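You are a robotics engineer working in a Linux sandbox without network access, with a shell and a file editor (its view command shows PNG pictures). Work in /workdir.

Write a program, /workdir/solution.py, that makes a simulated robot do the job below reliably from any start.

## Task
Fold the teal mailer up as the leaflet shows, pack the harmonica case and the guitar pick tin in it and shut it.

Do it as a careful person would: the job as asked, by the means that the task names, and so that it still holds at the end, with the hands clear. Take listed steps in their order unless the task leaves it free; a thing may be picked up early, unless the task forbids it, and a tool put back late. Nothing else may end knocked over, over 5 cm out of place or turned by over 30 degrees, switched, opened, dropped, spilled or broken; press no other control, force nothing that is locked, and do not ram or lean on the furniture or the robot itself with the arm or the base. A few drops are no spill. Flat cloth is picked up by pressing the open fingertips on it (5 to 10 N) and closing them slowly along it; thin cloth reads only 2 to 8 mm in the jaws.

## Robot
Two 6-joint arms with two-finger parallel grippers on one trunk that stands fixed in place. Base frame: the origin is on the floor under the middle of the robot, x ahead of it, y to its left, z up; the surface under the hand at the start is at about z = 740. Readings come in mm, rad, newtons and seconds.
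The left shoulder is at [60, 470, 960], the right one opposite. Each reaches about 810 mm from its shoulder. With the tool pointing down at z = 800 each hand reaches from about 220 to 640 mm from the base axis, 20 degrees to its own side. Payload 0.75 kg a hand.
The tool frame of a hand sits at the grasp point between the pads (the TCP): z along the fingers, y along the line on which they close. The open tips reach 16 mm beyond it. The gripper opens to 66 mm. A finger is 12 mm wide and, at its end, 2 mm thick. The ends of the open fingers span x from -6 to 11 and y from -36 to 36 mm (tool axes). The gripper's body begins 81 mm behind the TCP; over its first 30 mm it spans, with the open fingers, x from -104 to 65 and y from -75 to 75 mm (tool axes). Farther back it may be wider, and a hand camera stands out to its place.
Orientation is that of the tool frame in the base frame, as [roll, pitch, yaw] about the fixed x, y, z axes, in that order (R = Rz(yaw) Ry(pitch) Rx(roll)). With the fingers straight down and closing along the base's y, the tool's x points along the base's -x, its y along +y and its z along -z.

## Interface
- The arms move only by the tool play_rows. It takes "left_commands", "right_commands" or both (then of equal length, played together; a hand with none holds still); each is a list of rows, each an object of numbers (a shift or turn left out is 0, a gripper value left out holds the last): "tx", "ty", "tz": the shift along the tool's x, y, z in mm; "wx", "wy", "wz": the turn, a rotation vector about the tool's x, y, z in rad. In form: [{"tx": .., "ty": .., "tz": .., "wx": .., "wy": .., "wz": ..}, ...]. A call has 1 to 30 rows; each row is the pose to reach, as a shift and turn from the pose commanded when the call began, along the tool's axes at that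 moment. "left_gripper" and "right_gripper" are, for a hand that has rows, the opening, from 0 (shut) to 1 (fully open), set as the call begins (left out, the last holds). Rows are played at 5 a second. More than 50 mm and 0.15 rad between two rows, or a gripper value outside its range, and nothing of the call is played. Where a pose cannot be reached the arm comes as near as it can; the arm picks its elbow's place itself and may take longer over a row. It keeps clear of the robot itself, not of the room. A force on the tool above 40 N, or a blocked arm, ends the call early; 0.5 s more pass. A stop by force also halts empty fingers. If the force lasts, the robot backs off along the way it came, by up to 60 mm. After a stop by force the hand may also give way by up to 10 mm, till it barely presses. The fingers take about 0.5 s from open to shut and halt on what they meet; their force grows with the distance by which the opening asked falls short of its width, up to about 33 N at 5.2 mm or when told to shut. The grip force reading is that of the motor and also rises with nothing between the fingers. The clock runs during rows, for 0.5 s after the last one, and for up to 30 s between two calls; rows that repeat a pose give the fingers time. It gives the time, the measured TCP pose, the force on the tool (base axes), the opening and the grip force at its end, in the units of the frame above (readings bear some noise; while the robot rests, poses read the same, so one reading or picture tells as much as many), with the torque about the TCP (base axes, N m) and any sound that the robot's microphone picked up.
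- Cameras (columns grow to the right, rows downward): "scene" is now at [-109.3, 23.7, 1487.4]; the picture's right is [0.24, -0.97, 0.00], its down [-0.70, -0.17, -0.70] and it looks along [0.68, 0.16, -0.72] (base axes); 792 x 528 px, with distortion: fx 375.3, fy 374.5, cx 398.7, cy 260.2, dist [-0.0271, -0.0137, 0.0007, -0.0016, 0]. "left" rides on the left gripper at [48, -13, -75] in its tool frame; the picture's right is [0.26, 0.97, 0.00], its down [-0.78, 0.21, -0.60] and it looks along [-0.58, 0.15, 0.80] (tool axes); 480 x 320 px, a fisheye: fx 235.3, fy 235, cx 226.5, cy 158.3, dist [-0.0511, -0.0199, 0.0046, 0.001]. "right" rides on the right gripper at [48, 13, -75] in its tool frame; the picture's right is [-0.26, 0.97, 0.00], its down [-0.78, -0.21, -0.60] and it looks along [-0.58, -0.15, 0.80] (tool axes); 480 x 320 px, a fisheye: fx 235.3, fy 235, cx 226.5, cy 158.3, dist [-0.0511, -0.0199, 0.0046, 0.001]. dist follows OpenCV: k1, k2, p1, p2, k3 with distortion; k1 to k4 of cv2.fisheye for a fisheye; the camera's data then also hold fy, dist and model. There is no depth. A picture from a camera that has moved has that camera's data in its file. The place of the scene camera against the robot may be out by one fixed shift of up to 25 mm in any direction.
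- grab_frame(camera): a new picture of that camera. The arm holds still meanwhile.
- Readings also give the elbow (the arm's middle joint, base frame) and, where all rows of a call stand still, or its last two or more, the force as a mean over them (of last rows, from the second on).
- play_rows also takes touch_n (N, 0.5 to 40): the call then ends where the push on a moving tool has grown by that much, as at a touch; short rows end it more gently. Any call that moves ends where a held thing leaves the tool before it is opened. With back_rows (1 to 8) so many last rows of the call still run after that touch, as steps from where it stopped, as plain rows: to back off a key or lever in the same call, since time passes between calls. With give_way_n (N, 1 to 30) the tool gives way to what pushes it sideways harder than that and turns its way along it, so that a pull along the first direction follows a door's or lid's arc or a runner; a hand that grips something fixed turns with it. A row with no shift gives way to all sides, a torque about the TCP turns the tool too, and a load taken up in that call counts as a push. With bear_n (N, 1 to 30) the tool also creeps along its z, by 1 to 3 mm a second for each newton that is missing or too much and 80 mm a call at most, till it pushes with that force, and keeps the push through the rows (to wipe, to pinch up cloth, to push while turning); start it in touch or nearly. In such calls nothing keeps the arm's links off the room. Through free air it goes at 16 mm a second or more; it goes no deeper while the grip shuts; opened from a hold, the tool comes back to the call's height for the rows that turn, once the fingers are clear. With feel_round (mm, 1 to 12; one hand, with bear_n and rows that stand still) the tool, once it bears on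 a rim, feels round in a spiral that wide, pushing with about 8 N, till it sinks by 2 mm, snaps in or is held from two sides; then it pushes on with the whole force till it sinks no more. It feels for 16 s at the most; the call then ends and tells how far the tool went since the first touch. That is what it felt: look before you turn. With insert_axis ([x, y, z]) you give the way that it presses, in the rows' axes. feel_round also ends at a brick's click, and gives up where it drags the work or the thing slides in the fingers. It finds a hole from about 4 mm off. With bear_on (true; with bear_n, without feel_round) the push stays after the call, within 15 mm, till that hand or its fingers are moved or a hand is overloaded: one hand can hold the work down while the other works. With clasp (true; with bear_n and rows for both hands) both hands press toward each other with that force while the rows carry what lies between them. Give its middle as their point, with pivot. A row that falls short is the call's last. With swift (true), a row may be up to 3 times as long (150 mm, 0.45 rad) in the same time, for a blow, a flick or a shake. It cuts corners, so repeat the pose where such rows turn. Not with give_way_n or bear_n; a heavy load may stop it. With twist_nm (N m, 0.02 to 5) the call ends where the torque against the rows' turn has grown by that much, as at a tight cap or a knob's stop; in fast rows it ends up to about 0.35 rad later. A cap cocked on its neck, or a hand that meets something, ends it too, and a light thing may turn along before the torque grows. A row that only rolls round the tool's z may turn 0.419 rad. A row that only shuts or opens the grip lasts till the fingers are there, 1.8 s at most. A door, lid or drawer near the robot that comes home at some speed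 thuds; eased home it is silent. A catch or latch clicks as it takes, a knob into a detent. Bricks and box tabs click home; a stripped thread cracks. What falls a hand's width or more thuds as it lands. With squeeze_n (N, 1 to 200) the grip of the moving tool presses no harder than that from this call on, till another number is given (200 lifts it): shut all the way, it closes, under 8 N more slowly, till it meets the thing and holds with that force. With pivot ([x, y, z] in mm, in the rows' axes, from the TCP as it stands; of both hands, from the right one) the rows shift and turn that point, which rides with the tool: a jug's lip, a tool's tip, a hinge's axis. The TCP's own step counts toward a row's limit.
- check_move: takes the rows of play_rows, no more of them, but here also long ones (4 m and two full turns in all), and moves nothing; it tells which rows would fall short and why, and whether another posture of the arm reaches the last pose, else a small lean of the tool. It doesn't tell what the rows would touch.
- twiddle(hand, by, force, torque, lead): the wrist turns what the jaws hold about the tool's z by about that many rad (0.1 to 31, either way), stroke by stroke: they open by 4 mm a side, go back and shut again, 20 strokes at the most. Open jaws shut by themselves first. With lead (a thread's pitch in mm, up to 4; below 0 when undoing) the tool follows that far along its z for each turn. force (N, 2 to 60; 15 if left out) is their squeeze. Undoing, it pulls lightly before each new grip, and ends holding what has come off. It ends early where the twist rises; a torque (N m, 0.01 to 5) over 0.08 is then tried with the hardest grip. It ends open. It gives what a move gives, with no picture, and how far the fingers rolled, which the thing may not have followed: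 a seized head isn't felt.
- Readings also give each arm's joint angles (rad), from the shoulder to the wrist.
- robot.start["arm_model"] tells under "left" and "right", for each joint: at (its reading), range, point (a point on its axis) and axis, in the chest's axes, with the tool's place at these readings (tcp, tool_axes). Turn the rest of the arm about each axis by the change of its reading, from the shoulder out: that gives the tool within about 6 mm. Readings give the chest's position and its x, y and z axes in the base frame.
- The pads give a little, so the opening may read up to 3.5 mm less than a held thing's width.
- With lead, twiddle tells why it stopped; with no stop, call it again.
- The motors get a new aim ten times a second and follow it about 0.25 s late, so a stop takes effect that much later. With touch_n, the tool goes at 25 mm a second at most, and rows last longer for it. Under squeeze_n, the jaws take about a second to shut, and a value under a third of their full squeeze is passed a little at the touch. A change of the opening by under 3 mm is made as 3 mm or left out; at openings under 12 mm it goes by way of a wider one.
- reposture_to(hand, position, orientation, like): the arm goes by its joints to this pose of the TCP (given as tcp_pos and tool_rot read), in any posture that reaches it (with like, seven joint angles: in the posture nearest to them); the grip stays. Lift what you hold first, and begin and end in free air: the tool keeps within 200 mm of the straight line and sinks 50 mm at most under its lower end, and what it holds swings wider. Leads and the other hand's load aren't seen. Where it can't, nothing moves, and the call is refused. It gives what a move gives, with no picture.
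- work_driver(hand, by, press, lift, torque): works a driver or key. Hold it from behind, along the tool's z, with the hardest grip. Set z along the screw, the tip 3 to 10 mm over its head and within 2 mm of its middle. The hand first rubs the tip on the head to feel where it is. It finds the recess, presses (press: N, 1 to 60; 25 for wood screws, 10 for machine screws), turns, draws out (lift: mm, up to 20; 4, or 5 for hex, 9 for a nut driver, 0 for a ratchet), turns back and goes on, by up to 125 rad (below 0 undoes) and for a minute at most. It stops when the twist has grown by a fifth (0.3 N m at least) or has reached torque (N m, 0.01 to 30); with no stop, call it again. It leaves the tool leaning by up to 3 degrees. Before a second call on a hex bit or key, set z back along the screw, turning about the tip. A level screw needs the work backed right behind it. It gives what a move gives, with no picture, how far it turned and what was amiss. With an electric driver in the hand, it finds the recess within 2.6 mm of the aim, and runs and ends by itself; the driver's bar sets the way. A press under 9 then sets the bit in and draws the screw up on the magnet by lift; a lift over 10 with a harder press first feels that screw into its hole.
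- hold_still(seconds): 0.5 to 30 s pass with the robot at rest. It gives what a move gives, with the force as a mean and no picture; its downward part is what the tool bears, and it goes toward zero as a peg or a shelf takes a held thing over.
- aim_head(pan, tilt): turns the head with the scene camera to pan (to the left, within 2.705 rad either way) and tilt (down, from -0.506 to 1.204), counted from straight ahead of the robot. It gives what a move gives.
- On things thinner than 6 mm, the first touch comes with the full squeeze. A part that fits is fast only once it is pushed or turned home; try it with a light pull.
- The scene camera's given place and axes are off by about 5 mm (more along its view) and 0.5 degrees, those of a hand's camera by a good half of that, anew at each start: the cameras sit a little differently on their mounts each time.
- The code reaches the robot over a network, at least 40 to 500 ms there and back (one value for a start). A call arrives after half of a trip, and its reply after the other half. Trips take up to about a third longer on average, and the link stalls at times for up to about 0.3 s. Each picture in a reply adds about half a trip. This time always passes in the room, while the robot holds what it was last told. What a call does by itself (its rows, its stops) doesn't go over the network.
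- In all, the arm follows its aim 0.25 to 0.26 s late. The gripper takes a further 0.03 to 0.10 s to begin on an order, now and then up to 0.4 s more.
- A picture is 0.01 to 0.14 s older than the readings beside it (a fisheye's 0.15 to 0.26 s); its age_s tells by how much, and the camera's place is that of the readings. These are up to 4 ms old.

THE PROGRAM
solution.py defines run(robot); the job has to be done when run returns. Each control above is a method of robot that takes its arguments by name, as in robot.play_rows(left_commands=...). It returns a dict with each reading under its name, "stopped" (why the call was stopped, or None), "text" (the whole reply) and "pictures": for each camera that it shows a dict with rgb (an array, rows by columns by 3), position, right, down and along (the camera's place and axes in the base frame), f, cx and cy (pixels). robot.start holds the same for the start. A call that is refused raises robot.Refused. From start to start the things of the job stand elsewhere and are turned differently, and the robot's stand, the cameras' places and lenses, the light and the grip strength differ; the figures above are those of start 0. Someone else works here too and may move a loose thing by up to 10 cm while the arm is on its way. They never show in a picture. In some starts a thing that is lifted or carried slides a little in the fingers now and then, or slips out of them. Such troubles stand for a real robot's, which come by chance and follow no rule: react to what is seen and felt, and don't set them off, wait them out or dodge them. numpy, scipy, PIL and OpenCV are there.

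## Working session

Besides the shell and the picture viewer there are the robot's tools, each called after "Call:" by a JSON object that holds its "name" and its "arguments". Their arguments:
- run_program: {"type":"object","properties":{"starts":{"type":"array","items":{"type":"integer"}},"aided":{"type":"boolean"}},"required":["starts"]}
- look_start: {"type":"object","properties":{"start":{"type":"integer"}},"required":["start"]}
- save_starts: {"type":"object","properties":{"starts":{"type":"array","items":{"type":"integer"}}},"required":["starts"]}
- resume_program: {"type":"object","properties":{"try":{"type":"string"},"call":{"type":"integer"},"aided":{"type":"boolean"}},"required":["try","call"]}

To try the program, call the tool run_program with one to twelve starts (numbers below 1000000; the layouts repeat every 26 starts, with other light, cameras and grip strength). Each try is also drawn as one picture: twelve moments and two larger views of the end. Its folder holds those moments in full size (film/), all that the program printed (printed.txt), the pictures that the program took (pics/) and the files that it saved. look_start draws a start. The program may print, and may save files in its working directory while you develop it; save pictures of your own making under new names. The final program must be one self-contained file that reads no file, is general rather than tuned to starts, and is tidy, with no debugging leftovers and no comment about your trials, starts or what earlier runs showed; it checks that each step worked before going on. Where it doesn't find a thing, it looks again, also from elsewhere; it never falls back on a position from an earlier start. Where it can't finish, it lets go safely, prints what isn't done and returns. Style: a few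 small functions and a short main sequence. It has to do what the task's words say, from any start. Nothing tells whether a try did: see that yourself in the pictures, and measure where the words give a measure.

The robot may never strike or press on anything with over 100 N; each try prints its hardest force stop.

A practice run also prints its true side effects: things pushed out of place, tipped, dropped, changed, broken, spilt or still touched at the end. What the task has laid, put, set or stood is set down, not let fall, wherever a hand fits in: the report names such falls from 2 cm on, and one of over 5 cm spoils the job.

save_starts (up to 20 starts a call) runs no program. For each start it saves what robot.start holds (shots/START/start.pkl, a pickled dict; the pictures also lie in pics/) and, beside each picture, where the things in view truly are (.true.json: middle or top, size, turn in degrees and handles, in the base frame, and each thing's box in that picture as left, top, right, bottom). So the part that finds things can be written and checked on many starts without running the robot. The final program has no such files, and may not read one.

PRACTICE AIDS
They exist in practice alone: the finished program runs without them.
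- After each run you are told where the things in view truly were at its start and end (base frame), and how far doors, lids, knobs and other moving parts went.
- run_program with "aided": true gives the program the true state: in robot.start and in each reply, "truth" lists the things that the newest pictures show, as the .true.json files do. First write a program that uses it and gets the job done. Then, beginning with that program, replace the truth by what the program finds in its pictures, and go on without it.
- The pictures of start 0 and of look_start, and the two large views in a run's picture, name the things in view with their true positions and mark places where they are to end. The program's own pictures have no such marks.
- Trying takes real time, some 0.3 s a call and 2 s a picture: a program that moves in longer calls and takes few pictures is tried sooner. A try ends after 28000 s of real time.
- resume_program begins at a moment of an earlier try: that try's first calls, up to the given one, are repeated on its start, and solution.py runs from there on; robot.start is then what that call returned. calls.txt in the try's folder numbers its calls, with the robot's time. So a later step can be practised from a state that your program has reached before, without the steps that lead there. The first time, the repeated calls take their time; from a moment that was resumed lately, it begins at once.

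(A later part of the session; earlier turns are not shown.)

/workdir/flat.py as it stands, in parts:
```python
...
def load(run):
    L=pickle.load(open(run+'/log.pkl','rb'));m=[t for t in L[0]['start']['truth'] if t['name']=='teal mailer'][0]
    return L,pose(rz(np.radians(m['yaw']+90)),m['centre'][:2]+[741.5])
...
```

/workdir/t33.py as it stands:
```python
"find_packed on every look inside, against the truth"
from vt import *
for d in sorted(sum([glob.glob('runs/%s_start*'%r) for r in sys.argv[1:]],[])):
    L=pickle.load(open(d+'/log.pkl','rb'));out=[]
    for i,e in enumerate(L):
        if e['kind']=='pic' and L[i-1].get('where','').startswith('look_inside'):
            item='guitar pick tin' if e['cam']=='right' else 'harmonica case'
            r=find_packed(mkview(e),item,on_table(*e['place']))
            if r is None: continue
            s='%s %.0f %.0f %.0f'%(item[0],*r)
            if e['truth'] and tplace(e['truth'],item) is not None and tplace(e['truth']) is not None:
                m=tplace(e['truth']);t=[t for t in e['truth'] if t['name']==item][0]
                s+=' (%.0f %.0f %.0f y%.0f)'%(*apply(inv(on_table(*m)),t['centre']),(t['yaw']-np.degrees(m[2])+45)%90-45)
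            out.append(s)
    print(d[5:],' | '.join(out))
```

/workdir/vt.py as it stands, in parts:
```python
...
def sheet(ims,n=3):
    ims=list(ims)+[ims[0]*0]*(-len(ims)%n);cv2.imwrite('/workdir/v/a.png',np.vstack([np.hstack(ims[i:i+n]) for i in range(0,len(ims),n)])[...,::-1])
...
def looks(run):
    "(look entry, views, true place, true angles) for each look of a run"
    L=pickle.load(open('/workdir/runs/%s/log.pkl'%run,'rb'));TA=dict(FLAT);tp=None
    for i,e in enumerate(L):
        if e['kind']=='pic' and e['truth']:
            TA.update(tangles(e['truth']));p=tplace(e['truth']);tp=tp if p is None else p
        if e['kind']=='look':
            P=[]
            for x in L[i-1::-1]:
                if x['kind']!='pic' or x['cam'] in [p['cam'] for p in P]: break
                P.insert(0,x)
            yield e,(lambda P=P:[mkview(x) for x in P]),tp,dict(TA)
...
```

Call:
{"name": "run_program", "arguments": {"starts": [194,195,196,197,198,199,200,201], "aided": true}}

```text
start 194: the program ran to its end; ended at 1120 s after 671 calls; force stops 0; side effects: guitar pick tin was let fall 5 cm into its place; picture: runs/060_start194/film.png
truly, at the start (base frame, mm): teal mailer middle [326.0, -19.0, 741.0], turned -69.0 degrees; harmonica case middle [279.0, 373.0, 751.0], turned -6.0 degrees; teal mailer inside top [330.0, -18.0, 743.0], turned -69.0 degrees; guitar pick tin middle [421.0, -290.0, 749.0], turned 99.0 degrees; teal mailer right front ear middle [285.0, -151.0, 741.0], turned to -0.0 degrees (shut 90.0, open 0.0); teal mailer right outer wall middle [369.0, -132.0, 741.0], turned to -0.0 degrees (shut 90.0, open 0.0); teal mailer right wall top middle [382.0, -166.0, 741.0], turned to 0.0 degrees (shut 90.0,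 open 0.0); teal mailer right inner wall middle [394.0, -199.0, 741.0], turned to 0.0 degrees (shut 90.0, open 0.0); teal mailer front wall middle [246.0, -49.0, 741.0], turned to 0.0 degrees (shut 90.0, open 0.0); teal mailer right back ear middle [444.0, -91.0, 741.0], turned to 0.0 degrees (shut 90.0, open 0.0); teal mailer left inner wall middle [258.0, 161.0, 741.0], turned to 0.0 degrees (shut 90.0, open 0.0); teal mailer left wall top middle [271.0, 128.0, 741.0], turned to 0.0 degrees (shut 90.0, open 0.0); teal mailer left back ear middle [367.0, 113.0, 741.0], turned to 0.0 degrees (shut 90.0, open 0.0); teal mailer left outer wall middle [283.0, 94.0, 741.0], turned to -0.0 degrees (shut 90.0, open 0.0); teal mailer back wall middle [407.0, 12.0, 741.0], turned to -0.0 degrees (shut 90.0, open 0.0); teal mailer left lid wing middle [451.0, 136.0, 741.0], turned to 0.0 degrees (shut 90.0, open 0.0)
truly, at the end (base frame, mm): teal mailer middle [384.0, -3.0, 741.0], turned -92.0 degrees; teal mailer left wall top middle [387.0, 82.0, 806.0], turned to 92.9 degrees (shut 90.0, open 0.0); teal mailer right wall top middle [381.0, -88.0, 806.0], turned to 93.4 degrees (shut 90.0, open 0.0); teal mailer left outer wall middle [387.0, 85.0, 774.0], turned to 89.6 degrees (shut 90.0, open 0.0); teal mailer right outer wall middle [381.0, -91.0, 774.0], turned to 89.6 degrees (shut 90.0, open 0.0); teal mailer left inner wall middle [387.0, 78.0, 774.0], turned to 86.5 degrees (shut 90.0, open 0.0); teal mailer right inner wall middle [381.0, -84.0, 774.0], turned to 86.0 degrees (shut 90.0, open 0.0); teal mailer right lid wing middle [382.0, -80.0, 780.0], turned to 89.1 degrees (shut 90.0, open 0.0); teal mailer lid middle [384.0, -3.0, 804.0], turned to 91.5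 degrees (shut 90.0, open 0.0); teal mailer front wall middle [329.0, -1.0, 774.0], turned to 89.4 degrees (shut 90.0, open 0.0); linen napkin middle [693.0, -433.0, 757.0], its own corners [[713.0, -416.0, 741.0], [741.0, -511.0, 743.0], [761.0, -503.0, 761.0], [690.0, -299.0, 741.0]], 28% lying open
truly, parts that move: teal mailer right front ear turns from 90 (shut) to 0 (open) degrees: -0 at the start, -55.7 to 172 on the way, 89.5 at the end; teal mailer right outer wall turns from 90 (shut) to 0 (open) degrees: -0 at the start, -0 to 90.7 on the way, 89.6 at the end; teal mailer right wall top turns from 90 (shut) to 0 (open) degrees: 0 at the start, -6.9 to 98.4 on the way, 93.4 at the end; teal mailer right inner wall turns from 90 (shut) to 0 (open) degrees: 0 at the start, -0.1 to 107.9 on the way, 86 at the end; teal mailer front wall turns from 90 (shut) to 0 (open) degrees: 0 at the start, 0 to 154.2 on the way, 89.4 at the end; teal mailer right back ear turns from 90 (shut) to 0 (open) degrees: 0 at the start, -77.6 to 172 on the way, 89.5 at the end; teal mailer left inner wall turns from 90 (shut) to 0 (open) degrees: 0 at the start, -9.1 to 109.5 on the way, 86.5 at the end; teal mailer left wall top turns from 90 (shut) to 0 (open) degrees: 0 at the start, 0 to 98 on the way, 92.9 at the end
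drop 17 [  2. -32.  55.]
pack the pick tin: dropped
drop 10 [ -3. 106. 101.]
pack the harmonica case: dropped
The mailer is packed and shut.

start 195: the program ran to its end; ended at 1098 s after 683 calls; force stops 0; side effects: none; picture: runs/060_start195/film.png
truly, at the start (base frame, mm): teal mailer middle [321.0, -48.0, 741.0], turned -77.0 degrees; harmonica case middle [467.0, 251.0, 751.0], turned -63.0 degrees; teal mailer inside top [325.0, -47.0, 743.0], turned -77.0 degrees; guitar pick tin middle [288.0, -330.0, 749.0], turned -79.0 degrees; teal mailer right inner wall middle [366.0, -234.0, 741.0], turned to 0.0 degrees (shut 90.0, open 0.0); teal mailer right wall top middle [358.0, -200.0, 741.0], turned to 0.0 degrees (shut 90.0, open 0.0); teal mailer right outer wall middle [350.0, -165.0, 741.0], turned to -0.0 degrees (shut 90.0, open 0.0); teal mailer right front ear middle [264.0, -173.0, 741.0], turned to -0.0 degrees (shut 90.0, open 0.0); teal mailer left back ear middle [379.0, 78.0, 741.0], turned to 0.0 degrees (shut 90.0, open 0.0); teal mailer left outer wall middle [293.0, 70.0, 741.0], turned to -0.0 degrees (shut 90.0, open 0.0); teal mailer left wall top middle [285.0, 105.0, 741.0], turned to 0.0 degrees (shut 90.0, open 0.0); teal mailer right back ear middle [430.0, -134.0, 741.0], turned to 0.0 degrees (shut 90.0, open 0.0); teal mailer left inner wall middle [277.0, 139.0, 741.0], turned to 0.0 degrees (shut 90.0, open 0.0); teal mailer left lid wing middle [465.0, 90.0, 741.0], turned to 0.0 degrees (shut 90.0, open 0.0); teal mailer left front ear middle [213.0, 39.0, 741.0], turned to -0.0 degrees (shut 90.0, open 0.0); teal mailer back wall middle [406.0, -27.0, 741.0], turned to -0.0 degrees (shut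 90.0, open 0.0)
truly, at the end (base frame, mm): teal mailer middle [365.0, -2.0, 741.0], turned -92.0 degrees; teal mailer right wall top middle [362.0, -87.0, 806.0], turned to 93.1 degrees (shut 90.0, open 0.0); teal mailer left wall top middle [367.0, 83.0, 806.0], turned to 93.2 degrees (shut 90.0, open 0.0); teal mailer right outer wall middle [362.0, -90.0, 774.0], turned to 89.6 degrees (shut 90.0, open 0.0); teal mailer left outer wall middle [367.0, 87.0, 774.0], turned to 89.6 degrees (shut 90.0, open 0.0); teal mailer right lid wing middle [364.0, -79.0, 780.0], turned to 89.1 degrees (shut 90.0, open 0.0); teal mailer right inner wall middle [362.0, -83.0, 774.0], turned to 86.2 degrees (shut 90.0, open 0.0); teal mailer left inner wall middle [367.0, 80.0, 774.0], turned to 86.1 degrees (shut 90.0, open 0.0); teal mailer lid middle [365.0, -2.0, 804.0], turned to 91.5 degrees (shut 90.0, open 0.0); teal mailer front wall middle [310.0, 0.0, 774.0], turned to 89.3 degrees (shut 90.0, open 0.0); teal mailer tuck flap middle [313.0, 0.0, 773.0], turned to 88.1 degrees (shut 90.0, open 0.0); teal mailer back wall middle [418.0, -3.0, 774.0], turned to 91.0 degrees (shut 90.0, open 0.0); mailer leaflet middle [714.0, -235.0, 873.0], turned -100.0 degrees; linen napkin middle [463.0, -609.0, 757.0], its own corners [[488.0, -600.0, 741.0], [479.0, -699.0, 743.0], [500.0, -699.0, 761.0], [510.0, -483.0, 741.0]], 28% lying open; blue shorts middle [663.0, 494.0, 766.0], its own corners (two of the hem, then the upper outer ends) [[597.0, 540.0, 741.0], [769.0, 503.0, 741.0], [652.0, 492.0, 761.0], [650.0, 523.0, 768.0]], the middle of its top edge [605.0, 551.0, 765.0], 21% lying open
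truly, parts that move: teal mailer right inner wall turns from 90 (shut) to 0 (open) degrees: 0 at the start, 0 to 107.3 on the way, 86.2 at the end; teal mailer right wall top turns from 90 (shut) to 0 (open) degrees: 0 at the start, -7.7 to 98 on the way, 93.1 at the end; teal mailer right outer wall turns from 90 (shut) to 0 (open) degrees: -0 at the start, -0 to 90.6 on the way, 89.6 at the end; teal mailer right front ear turns from 90 (shut) to 0 (open) degrees: -0 at the start, -52 to 172 on the way, 89.5 at the end; teal mailer left back ear turns from 90 (shut) to 0 (open) degrees: 0 at the start, -78.1 to 172 on the way, 89.5 at the end; teal mailer left outer wall turns from 90 (shut) to 0 (open) degrees: -0 at the start, -0 to 90.6 on the way, 89.6 at the end; teal mailer left wall top turns from 90 (shut) to 0 (open) degrees: 0 at the start, 0 to 98.4 on the way, 93.2 at the end; teal mailer right back ear turns from 90 (shut) to 0 (open) degrees: 0 at the start, -78.1 to 172 on the way, 89.5 at the end
drop 12 [-11. -89.  89.]
pack the pick tin: dropped
drop 10 [ -6.  99. 102.]
pack the harmonica case: dropped
The mailer is packed and shut.

start 196: the program ran to its end; ended at 1186 s after 797 calls; force stops 2, the hardest at 42 N; side effects: none; picture: runs/060_start196/film.png
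truly, at the start (base frame, mm): teal mailer middle [356.0, 27.0, 741.0], turned -72.0 degrees; harmonica case middle [397.0, 344.0, 751.0], turned 177.0 degrees; teal mailer inside top [359.0, 28.0, 743.0], turned -72.0 degrees; guitar pick tin middle [372.0, -333.0, 749.0], turned 8.0 degrees; teal mailer left back ear middle [402.0, 157.0, 741.0], turned to 0.0 degrees (shut 90.0, open 0.0); teal mailer left wall top middle [306.0, 176.0, 741.0], turned to 0.0 degrees (shut 90.0, open 0.0); teal mailer left outer wall middle [317.0, 142.0, 741.0], turned to -0.0 degrees (shut 90.0, open 0.0); teal mailer left inner wall middle [295.0, 209.0, 741.0], turned to 0.0 degrees (shut 90.0, open 0.0); teal mailer left lid wing middle [486.0, 177.0, 741.0], turned to 0.0 degrees (shut 90.0, open 0.0); teal mailer right front ear middle [309.0, -103.0, 741.0], turned to -0.0 degrees (shut 90.0, open 0.0); teal mailer back wall middle [438.0, 54.0, 741.0], turned to -0.0 degrees (shut 90.0, open 0.0); teal mailer right wall top middle [405.0, -122.0, 741.0], turned to 0.0 degrees (shut 90.0, open 0.0); teal mailer left front ear middle [240.0, 103.0, 741.0], turned to -0.0 degrees (shut 90.0, open 0.0); teal mailer right outer wall middle [394.0, -88.0, 741.0], turned to -0.0 degrees (shut 90.0, open 0.0); teal mailer right inner wall middle [416.0, -155.0, 741.0], turned to 0.0 degrees (shut 90.0, open 0.0); teal mailer lid middle [518.0, 81.0, 741.0], turned to -0.0 degrees (shut 90.0, open 0.0)
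truly, at the end (base frame, mm): teal mailer middle [367.0, -8.0, 741.0], turned -92.0 degrees; teal mailer right wall top middle [364.0, -93.0, 806.0], turned to 92.5 degrees (shut 90.0, open 0.0); teal mailer right lid wing middle [362.0, -86.0, 793.0], turned to 88.8 degrees (shut 90.0, open 0.0); teal mailer left wall top middle [371.0, 77.0, 806.0], turned to 92.9 degrees (shut 90.0, open 0.0); teal mailer right outer wall middle [363.0, -97.0, 774.0], turned to 89.6 degrees (shut 90.0, open 0.0); teal mailer right inner wall middle [364.0, -89.0, 774.0], turned to 86.8 degrees (shut 90.0, open 0.0); teal mailer left lid wing middle [369.0, 69.0, 793.0], turned to 88.8 degrees (shut 90.0, open 0.0); teal mailer left outer wall middle [371.0, 80.0, 774.0], turned to 89.6 degrees (shut 90.0, open 0.0); teal mailer left inner wall middle [371.0, 73.0, 774.0], turned to 86.4 degrees (shut 90.0, open 0.0); teal mailer lid middle [371.0, -8.0, 817.0], turned to 79.3 degrees (shut 90.0, open 0.0); teal mailer tuck flap middle [318.0, -6.0, 798.0], turned to 98.0 degrees (shut 90.0, open 0.0); teal mailer front wall middle [313.0, -6.0, 774.0], turned to 89.5 degrees (shut 90.0, open 0.0); teal mailer back wall middle [422.0, -10.0, 774.0], turned to 89.4 degrees (shut 90.0, open 0.0); linen napkin middle [570.0, -567.0, 757.0], its own corners [[594.0, -556.0, 741.0], [597.0, -655.0, 743.0], [618.0, -653.0, 761.0], [602.0, -438.0, 741.0]], 28% lying open
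truly, parts that move: teal mailer left back ear turns from 90 (shut) to 0 (open) degrees: 0 at the start, -77.7 to 172 on the way, 89.5 at the end; teal mailer left wall top turns from 90 (shut) to 0 (open) degrees: 0 at the start, -5.9 to 98.8 on the way, 92.9 at the end; teal mailer left outer wall turns from 90 (shut) to 0 (open) degrees: -0 at the start, -0 to 90.6 on the way, 89.6 at the end; teal mailer left inner wall turns from 90 (shut) to 0 (open) degrees: 0 at the start, 0 to 109.7 on the way, 86.4 at the end; teal mailer left lid wing turns from 90 (shut) to 0 (open) degrees: 0 at the start, -1.4 to 118.8 on the way, 88.8 at the end; teal mailer right front ear turns from 90 (shut) to 0 (open) degrees: -0 at the start, -49.5 to 172 on the way, 89.5 at the end; teal mailer back wall turns from 90 (shut) to 0 (open) degrees: -0 at the start, -0 to 161 on the way, 89.4 at the end; teal mailer right wall top turns from 90 (shut) to 0 (open) degrees: 0 at the start, 0 to 97.9 on the way, 92.5 at the end
drop 11 [ -11. -104.   90.]
pack the pick tin: dropped
drop 13 [ -4.  50. 100.]
pack the harmonica case: dropped
pack the harmonica case: the harmonica case leaned on the side wall
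shut the lid: the lid doesn't stay down
shut the lid: the lid doesn't stay down
shut the lid: stopped in row 11 (left hand): the force on the tool passed its limit at 42 N (the readings are from after the stop); the commanded pose is now the measured one
shut the lid: stopped in row 11 (left hand): the force on the tool passed its limit at 42 N (the readings are from after the stop); the commanded pose is now the measured one
Not done: shut the lid

start 197: the program ran to its end; ended at 1110 s after 583 calls; force stops 0; side effects: guitar pick tin was let fall 2 cm into its place; picture: runs/060_start197/film.png
truly, at the start (base frame, mm): teal mailer middle [433.0, 105.0, 741.0], turned -53.0 degrees; harmonica case middle [389.0, 384.0, 751.0], turned -47.0 degrees; teal mailer inside top [436.0, 107.0, 743.0], turned -53.0 degrees; guitar pick tin middle [487.0, -266.0, 749.0], turned -118.0 degrees; teal mailer left back ear middle [435.0, 243.0, 741.0], turned to 0.0 degrees (shut 90.0, open 0.0); teal mailer left lid wing middle [509.0, 289.0, 741.0], turned to 0.0 degrees (shut 90.0, open 0.0); teal mailer left outer wall middle [360.0, 201.0, 741.0], turned to -0.0 degrees (shut 90.0, open 0.0); teal mailer left wall top middle [338.0, 229.0, 741.0], turned to 0.0 degrees (shut 90.0, open 0.0); teal mailer left inner wall middle [317.0, 258.0, 741.0], turned to 0.0 degrees (shut 90.0, open 0.0); teal mailer back wall middle [502.0, 157.0, 741.0], turned to -0.0 degrees (shut 90.0, open 0.0); teal mailer lid middle [570.0, 208.0, 741.0], turned to -0.0 degrees (shut 90.0, open 0.0); teal mailer right front ear middle [431.0, -34.0, 741.0], turned to -0.0 degrees (shut 90.0, open 0.0); teal mailer front wall middle [365.0, 52.0, 741.0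], turned to 0.0 degrees (shut 90.0, open 0.0); teal mailer left front ear middle [300.0, 140.0, 741.0], turned to -0.0 degrees (shut 90.0, open 0.0); teal mailer tuck flap middle [634.0, 257.0, 741.0], turned to -0.0 degrees (shut 90.0, open 0.0); teal mailer right outer wall middle [507.0, 8.0, 741.0], turned to -0.0 degrees (shut 90.0, open 0.0)
truly, at the end (base frame, mm): teal mailer middle [395.0, 7.0, 741.0], turned -91.0 degrees; harmonica case middle [409.0, 420.0, 751.0], turned -48.0 degrees; teal mailer inside top [399.0, 7.0, 743.0], turned -91.0 degrees; guitar pick tin middle [335.0, -100.0, 763.0], turned 41.0 degrees; teal mailer left wall top middle [397.0, 92.0, 806.0], turned to 93.3 degrees (shut 90.0, open 0.0); teal mailer right wall top middle [393.0, -78.0, 806.0], turned to 93.2 degrees (shut 90.0, open 0.0); teal mailer left outer wall middle [397.0, 95.0, 774.0], turned to 89.6 degrees (shut 90.0, open 0.0); teal mailer right front ear middle [363.0, -78.0, 773.0], turned to 89.5 degrees (shut 90.0, open 0.0); teal mailer left inner wall middle [397.0, 88.0, 774.0], turned to 86.0 degrees (shut 90.0, open 0.0); teal mailer right outer wall middle [393.0, -82.0, 774.0], turned to 89.6 degrees (shut 90.0, open 0.0); teal mailer right lid wing middle [463.0, -82.0, 861.0], turned to 64.3 degrees (shut 90.0, open 0.0); teal mailer left lid wing middle [466.0, 91.0, 861.0], turned to 68.7 degrees (shut 90.0, open 0.0); teal mailer right inner wall middle [393.0, -75.0, 774.0], turned to 86.1 degrees (shut 90.0, open 0.0); teal mailer front wall middle [341.0, 8.0, 774.0], turned to 90.0 degrees (shut 90.0, open 0.0); teal mailer lid middle [482.0, 5.0, 847.0], turned to -39.6 degrees (shut 90.0, open 0.0); teal mailer back wall middle [449.0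, 6.0, 774.0], turned to 90.6 degrees (shut 90.0, open 0.0)
truly, parts that move: teal mailer left back ear turns from 90 (shut) to 0 (open) degrees: 0 at the start, -77.9 to 172 on the way, 90 at the end; teal mailer left lid wing turns from 90 (shut) to 0 (open) degrees: 0 at the start, -1.5 to 118.9 on the way, 68.7 at the end; teal mailer left outer wall turns from 90 (shut) to 0 (open) degrees: -0 at the start, -0 to 90.6 on the way, 89.6 at the end; teal mailer left wall top turns from 90 (shut) to 0 (open) degrees: 0 at the start, 0 to 98.1 on the way, 93.3 at the end; teal mailer left inner wall turns from 90 (shut) to 0 (open) degrees: 0 at the start, -9.2 to 110.2 on the way, 86 at the end; teal mailer back wall turns from 90 (shut) to 0 (open) degrees: -0 at the start, -0 to 161 on the way, 90.6 at the end; teal mailer lid turns from 90 (shut) to 0 (open) degrees: -0 at the start, -85.7 to 1.6 on the way, -39.6 at the end; teal mailer right front ear turns from 90 (shut) to 0 (open) degrees: -0 at the start, -52.7 to 172 on the way, 89.5 at the end
move the harmonica case aside: stopped in row 6 (left hand): the held thing left the tool; the commanded pose is now the measured one
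drop 10 [ -12. -124.   91.]
pack the pick tin: dropped
pack the pick tin: the guitar pick tin isn't seen
pack the pick tin: the guitar pick tin isn't seen
pack the pick tin: the guitar pick tin isn't seen
Not done: pack the pick tin, push the pick tin forward, pack the harmonica case, shut the lid

start 198: the program ran to its end; ended at 1175 s after 817 calls; force stops 1, the hardest at 43 N; side effects: pick tin was dropped, not set down; guitar pick tin was let fall 6 cm into its place; picture: runs/060_start198/film.png
truly, at the start (base frame, mm): teal mailer middle [368.0, 4.0, 741.0], turned -48.0 degrees; harmonica case middle [321.0, 349.0, 751.0], turned 80.0 degrees; teal mailer inside top [371.0, 7.0, 743.0], turned -48.0 degrees; guitar pick tin middle [378.0, -273.0, 749.0], turned -88.0 degrees; teal mailer left lid wing middle [428.0, 194.0, 741.0], turned to 0.0 degrees (shut 90.0, open 0.0); teal mailer left back ear middle [358.0, 142.0, 741.0], turned to 0.0 degrees (shut 90.0, open 0.0); teal mailer lid middle [495.0, 120.0, 741.0], turned to -0.0 degrees (shut 90.0, open 0.0); teal mailer back wall middle [433.0, 63.0, 741.0], turned to -0.0 degrees (shut 90.0, open 0.0); teal mailer left wall top middle [263.0, 121.0, 741.0], turned to 0.0 degrees (shut 90.0, open 0.0); teal mailer left outer wall middle [287.0, 94.0, 741.0], turned to -0.0 degrees (shut 90.0, open 0.0); teal mailer left inner wall middle [239.0, 147.0, 741.0], turned to 0.0 degrees (shut 90.0, open 0.0); teal mailer tuck flap middle [556.0, 174.0, 741.0], turned to -0.0 degrees (shut 90.0, open 0.0); teal mailer front wall middle [305.0, -53.0, 741.0], turned to 0.0 degrees (shut 90.0, open 0.0); teal mailer right front ear middle [378.0, -133.0, 741.0], turned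 to -0.0 degrees (shut 90.0, open 0.0); teal mailer right outer wall middle [450.0, -85.0, 741.0], turned to -0.0 degrees (shut 90.0, open 0.0); teal mailer right wall top middle [474.0, -112.0, 741.0], turned to 0.0 degrees (shut 90.0, open 0.0)
truly, at the end (base frame, mm): teal mailer middle [348.0, 11.0, 741.0], turned -94.0 degrees; guitar pick tin middle [331.0, -31.0, 752.0], turned -3.0 degrees; teal mailer left wall top middle [354.0, 96.0, 806.0], turned to 93.0 degrees (shut 90.0, open 0.0); teal mailer left lid wing middle [352.0, 88.0, 793.0], turned to 88.8 degrees (shut 90.0, open 0.0); teal mailer right wall top middle [343.0, -74.0, 806.0], turned to 93.1 degrees (shut 90.0, open 0.0); teal mailer left outer wall middle [354.0, 99.0, 774.0], turned to 89.6 degrees (shut 90.0, open 0.0); teal mailer left inner wall middle [354.0, 92.0, 774.0], turned to 86.4 degrees (shut 90.0, open 0.0); teal mailer right lid wing middle [342.0, -67.0, 793.0], turned to 88.6 degrees (shut 90.0, open 0.0); teal mailer right outer wall middle [343.0, -78.0, 774.0], turned to 89.6 degrees (shut 90.0, open 0.0); teal mailer right inner wall middle [343.0, -71.0, 774.0], turned to 86.5 degrees (shut 90.0, open 0.0); teal mailer lid middle [352.0, 10.0, 817.0], turned to 79.4 degrees (shut 90.0, open 0.0); teal mailer tuck flap middle [299.0, 14.0, 798.0], turned to 97.8 degrees (shut 90.0, open 0.0); teal mailer front wall middle [294.0, 14.0, 774.0], turned to 89.4 degrees (shut 90.0, open 0.0); teal mailer back wall middle [403.0, 7.0, 774.0], turned to 89.1 degrees (shut 90.0, open 0.0); mailer leaflet middle [751.0, 167.0, 873.0], turned -78.0 degrees; linen napkin middle [677.0, -457.0, 757.0], its own corners [[697.0, -441.0, 741.0], [722.0, -537.0, 743.0], [742.0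, -530.0, 761.0], [679.0, -324.0, 741.0]], 28% lying open
truly, parts that move: teal mailer left lid wing turns from 90 (shut) to 0 (open) degrees: 0 at the start, -1.4 to 112.8 on the way, 88.8 at the end; teal mailer left back ear turns from 90 (shut) to 0 (open) degrees: 0 at the start, -77.5 to 172 on the way, 89.5 at the end; teal mailer lid turns from 90 (shut) to 0 (open) degrees: -0 at the start, -82.7 to 80.4 on the way, 79.4 at the end; teal mailer back wall turns from 90 (shut) to 0 (open) degrees: -0 at the start, -0 to 160.9 on the way, 89.1 at the end; teal mailer left wall top turns from 90 (shut) to 0 (open) degrees: 0 at the start, -4.6 to 98.9 on the way, 93 at the end; teal mailer left outer wall turns from 90 (shut) to 0 (open) degrees: -0 at the start, -0 to 90.6 on the way, 89.6 at the end; teal mailer left inner wall turns from 90 (shut) to 0 (open) degrees: 0 at the start, 0 to 109.8 on the way, 86.4 at the end; teal mailer tuck flap turns from 90 (shut) to 0 (open) degrees: -0 at the start, -0 to 130.5 on the way, 97.8 at the end
move the harmonica case aside: the harmonica case isn't in the fingers
drop 16 [  0. -34.  70.]
pack the pick tin: dropped
drop 11 [ -6.  77. 100.]
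pack the harmonica case: dropped
pack the harmonica case: the harmonica case leaned on the side wall
shut the lid: the lid doesn't stay down
shut the lid: stopped in row 8 (left hand): the force on the tool passed its limit at 43 N (the readings are from after the stop); the commanded pose is now the measured one
shut the lid: the lid doesn't stay down
shut the lid: the lid doesn't stay down
Not done: shut the lid

start 199: the program ran to its end; ended at 1142 s after 668 calls; force stops 0; side effects: harmonica was dropped, not set down; harmonica case was let fall 5 cm into its place; picture: runs/060_start199/film.png
truly, at the start (base frame, mm): teal mailer middle [346.0, -91.0, 741.0], turned -139.0 degrees; harmonica case middle [460.0, 216.0, 751.0], turned -164.0 degrees; teal mailer inside top [349.0, -94.0, 743.0], turned -139.0 degrees; guitar pick tin middle [308.0, -391.0, 749.0], turned 116.0 degrees; teal mailer right lid wing middle [382.0, -287.0, 741.0], turned to 0.0 degrees (shut 90.0, open 0.0); teal mailer lid middle [458.0, -221.0, 741.0], turned to -0.0 degrees (shut 90.0, open 0.0); teal mailer left front ear middle [372.0, 44.0, 741.0], turned to -0.0 degrees (shut 90.0, open 0.0); teal mailer tuck flap middle [512.0, -282.0, 741.0], turned to -0.0 degrees (shut 90.0, open 0.0); teal mailer right back ear middle [320.0, -227.0, 741.0], turned to 0.0 degrees (shut 90.0, open 0.0); teal mailer back wall middle [403.0, -157.0, 741.0], turned to -0.0 degrees (shut 90.0, open 0.0); teal mailer front wall middle [289.0, -26.0, 741.0], turned to 0.0 degrees (shut 90.0, open 0.0); teal mailer left outer wall middle [437.0, -12.0, 741.0], turned to -0.0 degrees (shut 90.0, open 0.0); teal mailer left wall top middle [464.0, 12.0, 741.0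], turned to 0.0 degrees (shut 90.0, open 0.0); teal mailer left lid wing middle [535.0, -155.0, 741.0], turned to 0.0 degrees (shut 90.0, open 0.0); teal mailer left inner wall middle [491.0, 35.0, 741.0], turned to 0.0 degrees (shut 90.0, open 0.0); teal mailer left back ear middle [484.0, -84.0, 741.0], turned to 0.0 degrees (shut 90.0, open 0.0)
truly, at the end (base frame, mm): teal mailer middle [399.0, 0.0, 741.0], turned -89.0 degrees; harmonica case middle [412.0, 143.0, 782.0], turned -163.0 degrees; teal mailer inside top [403.0, 0.0, 743.0], turned -89.0 degrees; guitar pick tin middle [390.0, -14.0, 752.0], turned 132.0 degrees; teal mailer right wall top middle [401.0, -85.0, 806.0], turned to 93.1 degrees (shut 90.0, open 0.0); teal mailer left wall top middle [397.0, 85.0, 806.0], turned to 93.4 degrees (shut 90.0, open 0.0); teal mailer right front ear middle [371.0, -86.0, 773.0], turned to 89.5 degrees (shut 90.0, open 0.0); teal mailer right outer wall middle [401.0, -89.0, 774.0], turned to 89.6 degrees (shut 90.0, open 0.0); teal mailer right inner wall middle [401.0, -82.0, 774.0], turned to 86.2 degrees (shut 90.0, open 0.0); teal mailer left outer wall middle [397.0, 88.0, 774.0], turned to 89.6 degrees (shut 90.0, open 0.0); teal mailer right lid wing middle [480.0, -88.0, 857.0], turned to 59.5 degrees (shut 90.0, open 0.0); teal mailer left inner wall middle [398.0, 81.0, 774.0], turned to 86.0 degrees (shut 90.0, open 0.0); teal mailer left lid wing middle [476.0, 88.0, 858.0], turned to 67.1 degrees (shut 90.0, open 0.0); teal mailer front wall middle [345.0, -1.0, 774.0], turned to 89.5 degrees (shut 90.0, open 0.0); teal mailer lid middle [492.0, 2.0, 842.0], turned to -46.7 degrees (shut 90.0, open 0.0); teal mailer back wall middle [454.0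, 1.0, 774.0], turned to 89.4 degrees (shut 90.0, open 0.0)
truly, parts that move: teal mailer right lid wing turns from 90 (shut) to 0 (open) degrees: 0 at the start, 0 to 114.5 on the way, 59.5 at the end; teal mailer lid turns from 90 (shut) to 0 (open) degrees: -0 at the start, -84.9 to 1.9 on the way, -46.7 at the end; teal mailer left front ear turns from 90 (shut) to 0 (open) degrees: -0 at the start, -48.4 to 172 on the way, 89.6 at the end; teal mailer tuck flap turns from 90 (shut) to 0 (open) degrees: -0 at the start, -0 to 104.7 on the way, 55.2 at the end; teal mailer right back ear turns from 90 (shut) to 0 (open) degrees: 0 at the start, -77.7 to 172 on the way, 89.5 at the end; teal mailer back wall turns from 90 (shut) to 0 (open) degrees: -0 at the start, -0 to 161 on the way, 89.4 at the end; teal mailer front wall turns from 90 (shut) to 0 (open) degrees: 0 at the start, 0 to 152.1 on the way, 89.5 at the end; teal mailer left outer wall turns from 90 (shut) to 0 (open) degrees: -0 at the start, -0 to 90.5 on the way, 89.6 at the end
drop 12 [ -9. -90.  90.]
pack the pick tin: dropped
pack the pick tin: the guitar pick tin leaned on the side wall
drop 10 [ -3.  92. 101.]
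pack the harmonica case: dropped
pack the harmonica case: the harmonica case isn't seen
pack the harmonica case: the harmonica case isn't seen
pack the harmonica case: the harmonica case isn't seen
Not done: pack the harmonica case, shut the lid

start 200: the program ran to its end; ended at 1040 s after 724 calls; force stops 0; side effects: none; picture: runs/060_start200/film.png
truly, at the start (base frame, mm): teal mailer middle [309.0, 73.0, 741.0], turned -78.0 degrees; harmonica case middle [332.0, 385.0, 751.0], turned -158.0 degrees; teal mailer inside top [313.0, 74.0, 743.0], turned -78.0 degrees; guitar pick tin middle [333.0, -288.0, 749.0], turned -79.0 degrees; teal mailer right front ear middle [248.0, -50.0, 741.0], turned to -0.0 degrees (shut 90.0, open 0.0); teal mailer right outer wall middle [334.0, -45.0, 741.0], turned to -0.0 degrees (shut 90.0, open 0.0); teal mailer right wall top middle [341.0, -80.0, 741.0], turned to 0.0 degrees (shut 90.0, open 0.0); teal mailer left back ear middle [371.0, 197.0, 741.0], turned to 0.0 degrees (shut 90.0, open 0.0); teal mailer right inner wall middle [348.0, -115.0, 741.0], turned to 0.0 degrees (shut 90.0, open 0.0); teal mailer left inner wall middle [271.0, 262.0, 741.0], turned to 0.0 degrees (shut 90.0, open 0.0); teal mailer left lid wing middle [457.0, 207.0, 741.0], turned to 0.0 degrees (shut 90.0, open 0.0); teal mailer left wall top middle [278.0, 227.0, 741.0], turned to 0.0 degrees (shut 90.0, open 0.0); teal mailer front wall middle [225.0, 56.0, 741.0], turned to 0.0 degrees (shut 90.0, open 0.0); teal mailer left outer wall middle [285.0, 192.0, 741.0], turned to -0.0 degrees (shut 90.0, open 0.0); teal mailer right back ear middle [415.0, -16.0, 741.0], turned to 0.0 degrees (shut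 90.0, open 0.0); teal mailer back wall middle [394.0, 91.0, 741.0], turned to -0.0 degrees (shut 90.0, open 0.0)
truly, at the end (base frame, mm): teal mailer middle [381.0, 5.0, 741.0], turned -90.0 degrees; teal mailer left wall top middle [380.0, 91.0, 806.0], turned to 93.0 degrees (shut 90.0, open 0.0); teal mailer right wall top middle [381.0, -80.0, 806.0], turned to 93.6 degrees (shut 90.0, open 0.0); teal mailer left outer wall middle [380.0, 94.0, 774.0], turned to 89.6 degrees (shut 90.0, open 0.0); teal mailer left inner wall middle [380.0, 87.0, 774.0], turned to 86.4 degrees (shut 90.0, open 0.0); teal mailer right outer wall middle [381.0, -83.0, 774.0], turned to 89.6 degrees (shut 90.0, open 0.0); teal mailer right inner wall middle [381.0, -76.0, 774.0], turned to 85.8 degrees (shut 90.0, open 0.0); teal mailer lid middle [381.0, 5.0, 804.0], turned to 91.5 degrees (shut 90.0, open 0.0); teal mailer front wall middle [326.0, 5.0, 774.0], turned to 89.4 degrees (shut 90.0, open 0.0); teal mailer tuck flap middle [329.0, 5.0, 773.0], turned to 88.1 degrees (shut 90.0, open 0.0); linen napkin middle [539.0, -521.0, 757.0], its own corners [[562.0, -509.0, 741.0], [567.0, -608.0, 743.0], [588.0, -605.0, 761.0], [567.0, -390.0, 741.0]], 28% lying open; mailer leaflet middle [726.0, -69.0, 873.0], turned -94.0 degrees
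truly, parts that move: teal mailer right front ear turns from 90 (shut) to 0 (open) degrees: -0 at the start, -51.9 to 172 on the way, 89.5 at the end; teal mailer right outer wall turns from 90 (shut) to 0 (open) degrees: -0 at the start, -0 to 90.6 on the way, 89.6 at the end; teal mailer right wall top turns from 90 (shut) to 0 (open) degrees: 0 at the start, 0 to 99 on the way, 93.6 at the end; teal mailer left back ear turns from 90 (shut) to 0 (open) degrees: 0 at the start, -77.4 to 172 on the way, 89.9 at the end; teal mailer right inner wall turns from 90 (shut) to 0 (open) degrees: 0 at the start, -9 to 109.1 on the way, 85.8 at the end; teal mailer left inner wall turns from 90 (shut) to 0 (open) degrees: 0 at the start, 0 to 107.6 on the way, 86.4 at the end; teal mailer left lid wing turns from 90 (shut) to 0 (open) degrees: 0 at the start, -1.5 to 123.4 on the way, 89.1 at the end; teal mailer left wall top turns from 90 (shut) to 0 (open) degrees: 0 at the start, -3.5 to 99 on the way, 93 at the end
drop 12 [-10. -87.  93.]
pack the pick tin: dropped
pack the harmonica case: stopped in row 11 (left hand): the held thing left the tool; the commanded pose is now the measured one
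drop 12 [ -3.  72. 100.]
pack the harmonica case: dropped
pack the harmonica case: the harmonica case leaned on the side wall
The mailer is packed and shut.

start 201: the program ran to its end; ended at 961 s after 624 calls; force stops 0; side effects: parcel left dust is still touched; guitar pick tin was let fall 4 cm into its place; picture: runs/060_start201/film.png
truly, at the start (base frame, mm): teal mailer middle [330.0, -46.0, 741.0], turned -83.0 degrees; harmonica case middle [429.0, 337.0, 751.0], turned -94.0 degrees; teal mailer inside top [334.0, -45.0, 743.0], turned -83.0 degrees; guitar pick tin middle [336.0, -341.0, 749.0], turned -38.0 degrees; teal mailer right outer wall middle [345.0, -166.0, 741.0], turned to -0.0 degrees (shut 90.0, open 0.0); teal mailer right wall top middle [349.0, -201.0, 741.0], turned to 0.0 degrees (shut 90.0, open 0.0); teal mailer right front ear middle [259.0, -164.0, 741.0], turned to -0.0 degrees (shut 90.0, open 0.0); teal mailer left inner wall middle [306.0, 145.0, 741.0], turned to 0.0 degrees (shut 90.0, open 0.0); teal mailer left wall top middle [310.0, 110.0, 741.0], turned to 0.0 degrees (shut 90.0, open 0.0); teal mailer right back ear middle [427.0, -143.0, 741.0], turned to 0.0 degrees (shut 90.0, open 0.0); teal mailer right inner wall middle [353.0, -236.0, 741.0], turned to 0.0 degrees (shut 90.0, open 0.0); teal mailer front wall middle [244.0, -56.0, 741.0], turned to 0.0 degrees (shut 90.0, open 0.0); teal mailer left outer wall middle [315.0, 75.0, 741.0], turned to -0.0 degrees (shut 90.0, open 0.0); teal mailer back wall middle [416.0, -35.0, 741.0], turned to -0.0 degrees (shut 90.0, open 0.0); teal mailer left back ear middle [401.0, 73.0, 741.0], turned to 0.0 degrees (shut 90.0, open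 0.0); teal mailer left front ear middle [232.0, 52.0, 741.0], turned to -0.0 degrees (shut 90.0, open 0.0)
truly, at the end (base frame, mm): teal mailer middle [325.0, -136.0, 793.0], turned -68.0 degrees; harmonica case middle [261.0, -118.0, 774.0], turned -158.0 degrees; teal mailer inside top [325.0, -137.0, 797.0], turned -68.0 degrees; guitar pick tin middle [324.0, -183.0, 767.0], turned 22.0 degrees; teal mailer right back ear middle [338.0, -223.0, 830.0], turned to 89.5 degrees (shut 90.0, open 0.0); teal mailer right lid wing middle [262.0, -256.0, 857.0], turned to 66.6 degrees (shut 90.0, open 0.0); teal mailer right wall top middle [300.0, -239.0, 811.0], turned to 93.6 degrees (shut 90.0, open 0.0); teal mailer right outer wall middle [330.0, -230.0, 802.0], turned to 89.6 degrees (shut 90.0, open 0.0); teal mailer back wall middle [311.0, -142.0, 854.0], turned to 90.2 degrees (shut 90.0, open 0.0); teal mailer lid middle [235.0, -173.0, 878.0], turned to -0.6 degrees (shut 90.0, open 0.0); teal mailer tuck flap middle [170.0, -200.0, 874.0], turned to 59.7 degrees (shut 90.0, open 0.0); teal mailer left lid wing middle [197.0, -95.0, 858.0], turned to 64.9 degrees (shut 90.0, open 0.0); teal mailer left wall top middle [236.0, -81.0, 811.0], turned to 94.0 degrees (shut 90.0, open 0.0); teal mailer left outer wall middle [263.0, -66.0, 802.0], turned to 89.6 degrees (shut 90.0, open 0.0); blue shorts middle [636.0, 541.0, 766.0], its own corners (two of the hem, then the upper outer ends) [[564.0, 578.0, 741.0], [740.0, 564.0, 741.0], [625.0, 537.0, 761.0], [619.0, 568.0, 768.0]], the middle of its top edge [570.0, 589.0, 765.0], 21% lying open; linen napkin middle [589.0, -579.0, 757.0], its own corners [[612.0, -567.0, 741.0], [617.0, -666.0, 743.0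], [638.0, -663.0, 761.0], [618.0, -448.0, 741.0]], 28% lying open
truly, parts that move: teal mailer right outer wall turns from 90 (shut) to 0 (open) degrees: -0 at the start, -0 to 90.6 on the way, 89.6 at the end; teal mailer right wall top turns from 90 (shut) to 0 (open) degrees: 0 at the start, -6 to 99 on the way, 93.6 at the end; teal mailer right front ear turns from 90 (shut) to 0 (open) degrees: -0 at the start, -57.8 to 172 on the way, 89.5 at the end; teal mailer left inner wall turns from 90 (shut) to 0 (open) degrees: 0 at the start, 0 to 109.4 on the way, 85.4 at the end; teal mailer left wall top turns from 90 (shut) to 0 (open) degrees: 0 at the start, -5.5 to 98.9 on the way, 94 at the end; teal mailer right back ear turns from 90 (shut) to 0 (open) degrees: 0 at the start, -78 to 172 on the way, 89.5 at the end; teal mailer right inner wall turns from 90 (shut) to 0 (open) degrees: 0 at the start, 0 to 109.9 on the way, 85.7 at the end; teal mailer front wall turns from 90 (shut) to 0 (open) degrees: 0 at the start, 0 to 154.8 on the way, 89.7 at the end
drop 17 [  1. -35.  66.]
pack the pick tin: dropped
drop 11 [ -6.  75. 100.]
pack the harmonica case: dropped
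shut the lid: the mailer isn't seen as expected
shut the lid: the mailer isn't seen as expected
shut the lid: the mailer isn't seen as expected
shut the lid: the mailer isn't seen as expected
Not done: shut the lid
```

```bash
cd /workdir && python3 t33.py 060; cat > t34.py <<'E'
"all looks inside (that found something) of some tries"
from vt import *
ims=[]
for r in sys.argv[1:]:
    L=pickle.load(open('runs/%s/log.pkl'%r,'rb'));mine=[]
    for i,e in enumerate(L):
        if e['kind']=='pic' and L[i-1].get('where','').startswith('look_inside'):
            im=cv2.imdecode(e['data']['rgb'],1)[:240,60:420].copy();cv2.putText(im,'%s %s %.0f'%(r[-3:],e['cam'][0],e['t']),(5,20),0,.7,(255,255,255),2);mine.append(im)
    ims+=mine[-4:]
sheet(ims,4)
E
python3 t34.py 060_start196 060_start198 060_start201 060_start199
```

```text
060_start194 g -22 24 -33 (3 -32 12 y-1) | g -22 24 -33 (3 -32 12 y-1) | g -46 -1 -32 (-20 -32 12 y0) | h 11 49 14 (31 15 14 y-1)
060_start195 g -24 23 -34 (3 -36 12 y0) | g -24 23 -35 (3 -36 12 y0) | g -47 0 -34 | h 5 42 15 (27 16 14 y1)
060_start196 g -19 28 -32 (6 -32 12 y0) | g -22 25 -32 (6 -32 12 y0) | g -46 0 -30 | h -27 35 46 (-2 41 47 y0) | h 5 42 13 (28 15 14 y3)
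060_start197 
060_start198 g -26 21 -32 (4 -36 12 y1) | g -27 21 -33 (4 -36 12 y1) | g -45 2 -34 (-14 -36 12 y0) | h -26 36 44 (-2 41 47 y0) | h 6 45 15 (30 19 14 y2)
060_start199 g -35 38 -58 (-7 -85 77 y-1) | g -33 40 -14 (7 -14 12 y40) | g -32 40 -15 (7 -14 12 y40) | g -51 18 -15 (-11 -15 12 y39) | g -52 -8 -11 (-10 -14 12 y41)
060_start200 g -21 26 -31 | g -23 24 -33 | g -48 -1 -33 (-18 -34 12 y0) | h -32 27 51 (-7 50 50 y0) | h 6 44 17 (29 19 14 y-1)
060_start201 g -24 23 -34 (4 -34 12 y0) | g -24 23 -34 (4 -34 12 y0) | g -47 0 -34 (-19 -34 12 y-1) | h -8 52 9 (21 21 55 y-37)
```

View /workdir/v/a.png

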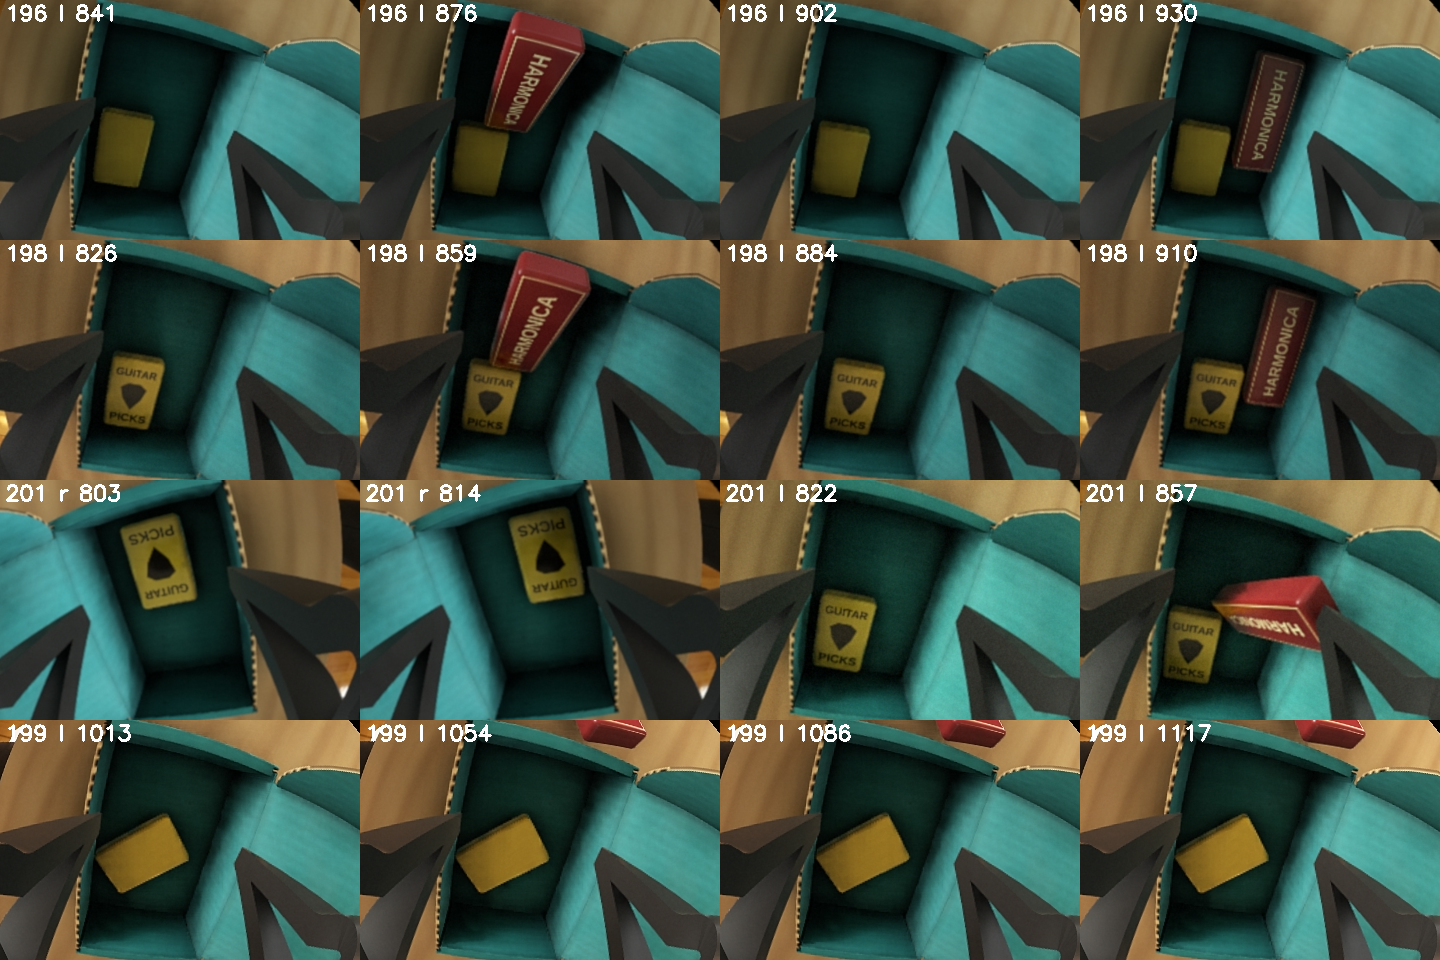

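```bash
cd /workdir && grep -H "left the tool" runs/0[4-6]*/printed.txt | grep -E "aside|pack" | cut -c6-120; echo; ls -d runs/04[0-9]_* runs/05[0-9]_* runs/060_* | wc -l; grep -L "XXXX" runs/0[4-6]*/printed.txt | cut -c6-8 | sort | uniq -c | tr '\n' ' '; grep -hE "aside|pack|push" runs/0[5-6]*/printed.txt | grep -v "packed and" | grep -v "dropped" | cut -c1-70 | sort | uniq -c
```

```text
048_start13/printed.txt:move the pick tin aside: stopped in row 6 (right hand): the held thing left the tool; the c
049_start21/printed.txt:move the harmonica case aside: stopped in row 12 (left hand): the held thing left the tool;
050_start10/printed.txt:pack the harmonica case: stopped in row 9 (left hand): the held thing left the tool; the co
052_start148/printed.txt:move the pick tin aside: stopped in row 6 (right hand): the held thing left the tool; the 
052_start151/printed.txt:move the pick tin aside: stopped in row 5 (right hand): the held thing left the tool; the 
052_start151/printed.txt:move the pick tin aside: stopped in row 7 (right hand): the held thing left the tool; the 
052_start155/printed.txt:move the harmonica case aside: stopped in row 10 (left hand): the held thing left the tool
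056_start163/printed.txt:move the harmonica case aside: stopped in row 10 (left hand): the held thing left the tool
056_start169/printed.txt:pack the pick tin: stopped in row 16 (right hand): the held thing left the tool; the comma
056_start169/printed.txt:pack the pick tin: stopped in row 10 (right hand): the held thing left the tool; the comma
056_start170/printed.txt:move the pick tin aside: stopped in row 1 (right hand): the held thing left the tool; the 
058_start174/printed.txt:pack the harmonica case: stopped in row 12 (left hand): the held thing left the tool; the 
058_start182/printed.txt:pack the harmonica case: stopped in row 6 (left hand): the held thing left the tool; the c
059_start187/printed.txt:pack the harmonica case: stopped in row 9 (left hand): the held thing left the tool; the c
060_start197/printed.txt:move the harmonica case aside: stopped in row 6 (left hand): the held thing left the tool;
060_start200/printed.txt:pack the harmonica case: stopped in row 11 (left hand): the held thing left the tool; the 

119
      3 040       4 041       4 042       3 043       1 044       4 045       3 046       6 047       8 048       8 049       8 050      12 051      12 052      12 056       1 057      12 058      10 059       8 060       1 Not done: move the harmonica case aside, move the pick tin aside, fold
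      1 Not done: pack the harmonica case, shut the lid
      2 Not done: pack the pick tin, push the pick tin forward, pack the harmo
      2 move the harmonica case aside: stopped in row 10 (left hand): the held
      1 move the harmonica case aside: stopped in row 3 (left hand): the force
      1 move the harmonica case aside: stopped in row 6 (left hand): the held 
      4 move the harmonica case aside: the harmonica case isn't in the fingers
      4 move the harmonica case aside: the harmonica case isn't seen
      1 move the pick tin aside: stopped in row 1 (right hand): the held thing
      1 move the pick tin aside: stopped in row 5 (right hand): the held thing
      1 move the pick tin aside: stopped in row 6 (right hand): the held thing
      1 move the pick tin aside: stopped in row 7 (right hand): the held thing
      1 move the pick tin aside: the guitar pick tin isn't in the fingers
      1 pack the harmonica case: stopped in row 11 (left hand): the held thing
      1 pack the harmonica case: stopped in row 12 (left hand): the held thing
      1 pack the harmonica case: stopped in row 6 (left hand): the held thing 
      2 pack the harmonica case: stopped in row 9 (left hand): the held thing 
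      3 pack the harmonica case: the harmonica case isn't seen
      3 pack the harmonica case: the harmonica case leaned on the side wall
      1 pack the pick tin: stopped in row 10 (right hand): the held thing left
      1 pack the pick tin: stopped in row 16 (right hand): the held thing left
      3 pack the pick tin: the guitar pick tin isn't in the fingers
      3 pack the pick tin: the guitar pick tin isn't seen
      1 pack the pick tin: the guitar pick tin leaned on the side wall
      1 pack the pick tin: the right hand can't reach [292. -17. 851.]
      1 pack the pick tin: the right hand can't reach [373. -37. 856.]
```

```bash
cd /workdir && sed -n 1,3p runs/056_start169/calls.txt | cut -c1-200; for r in 050_start10 056_start169 058_start174 058_start182 059_start187 060_start200; do echo == $r; grep -n -B5 "left the tool" runs/$r/calls.txt | tail -14| cut -c1-110 | awk 'NR>0' | grep -v grab_frame | tail -6; done
```

```text
1 2.4 s reposture_to
2 4.8 s reposture_to
3 6.2 s aim_head
== 050_start10
== 056_start169
== 058_start174
== 058_start182
== 059_start187
== 060_start200
```

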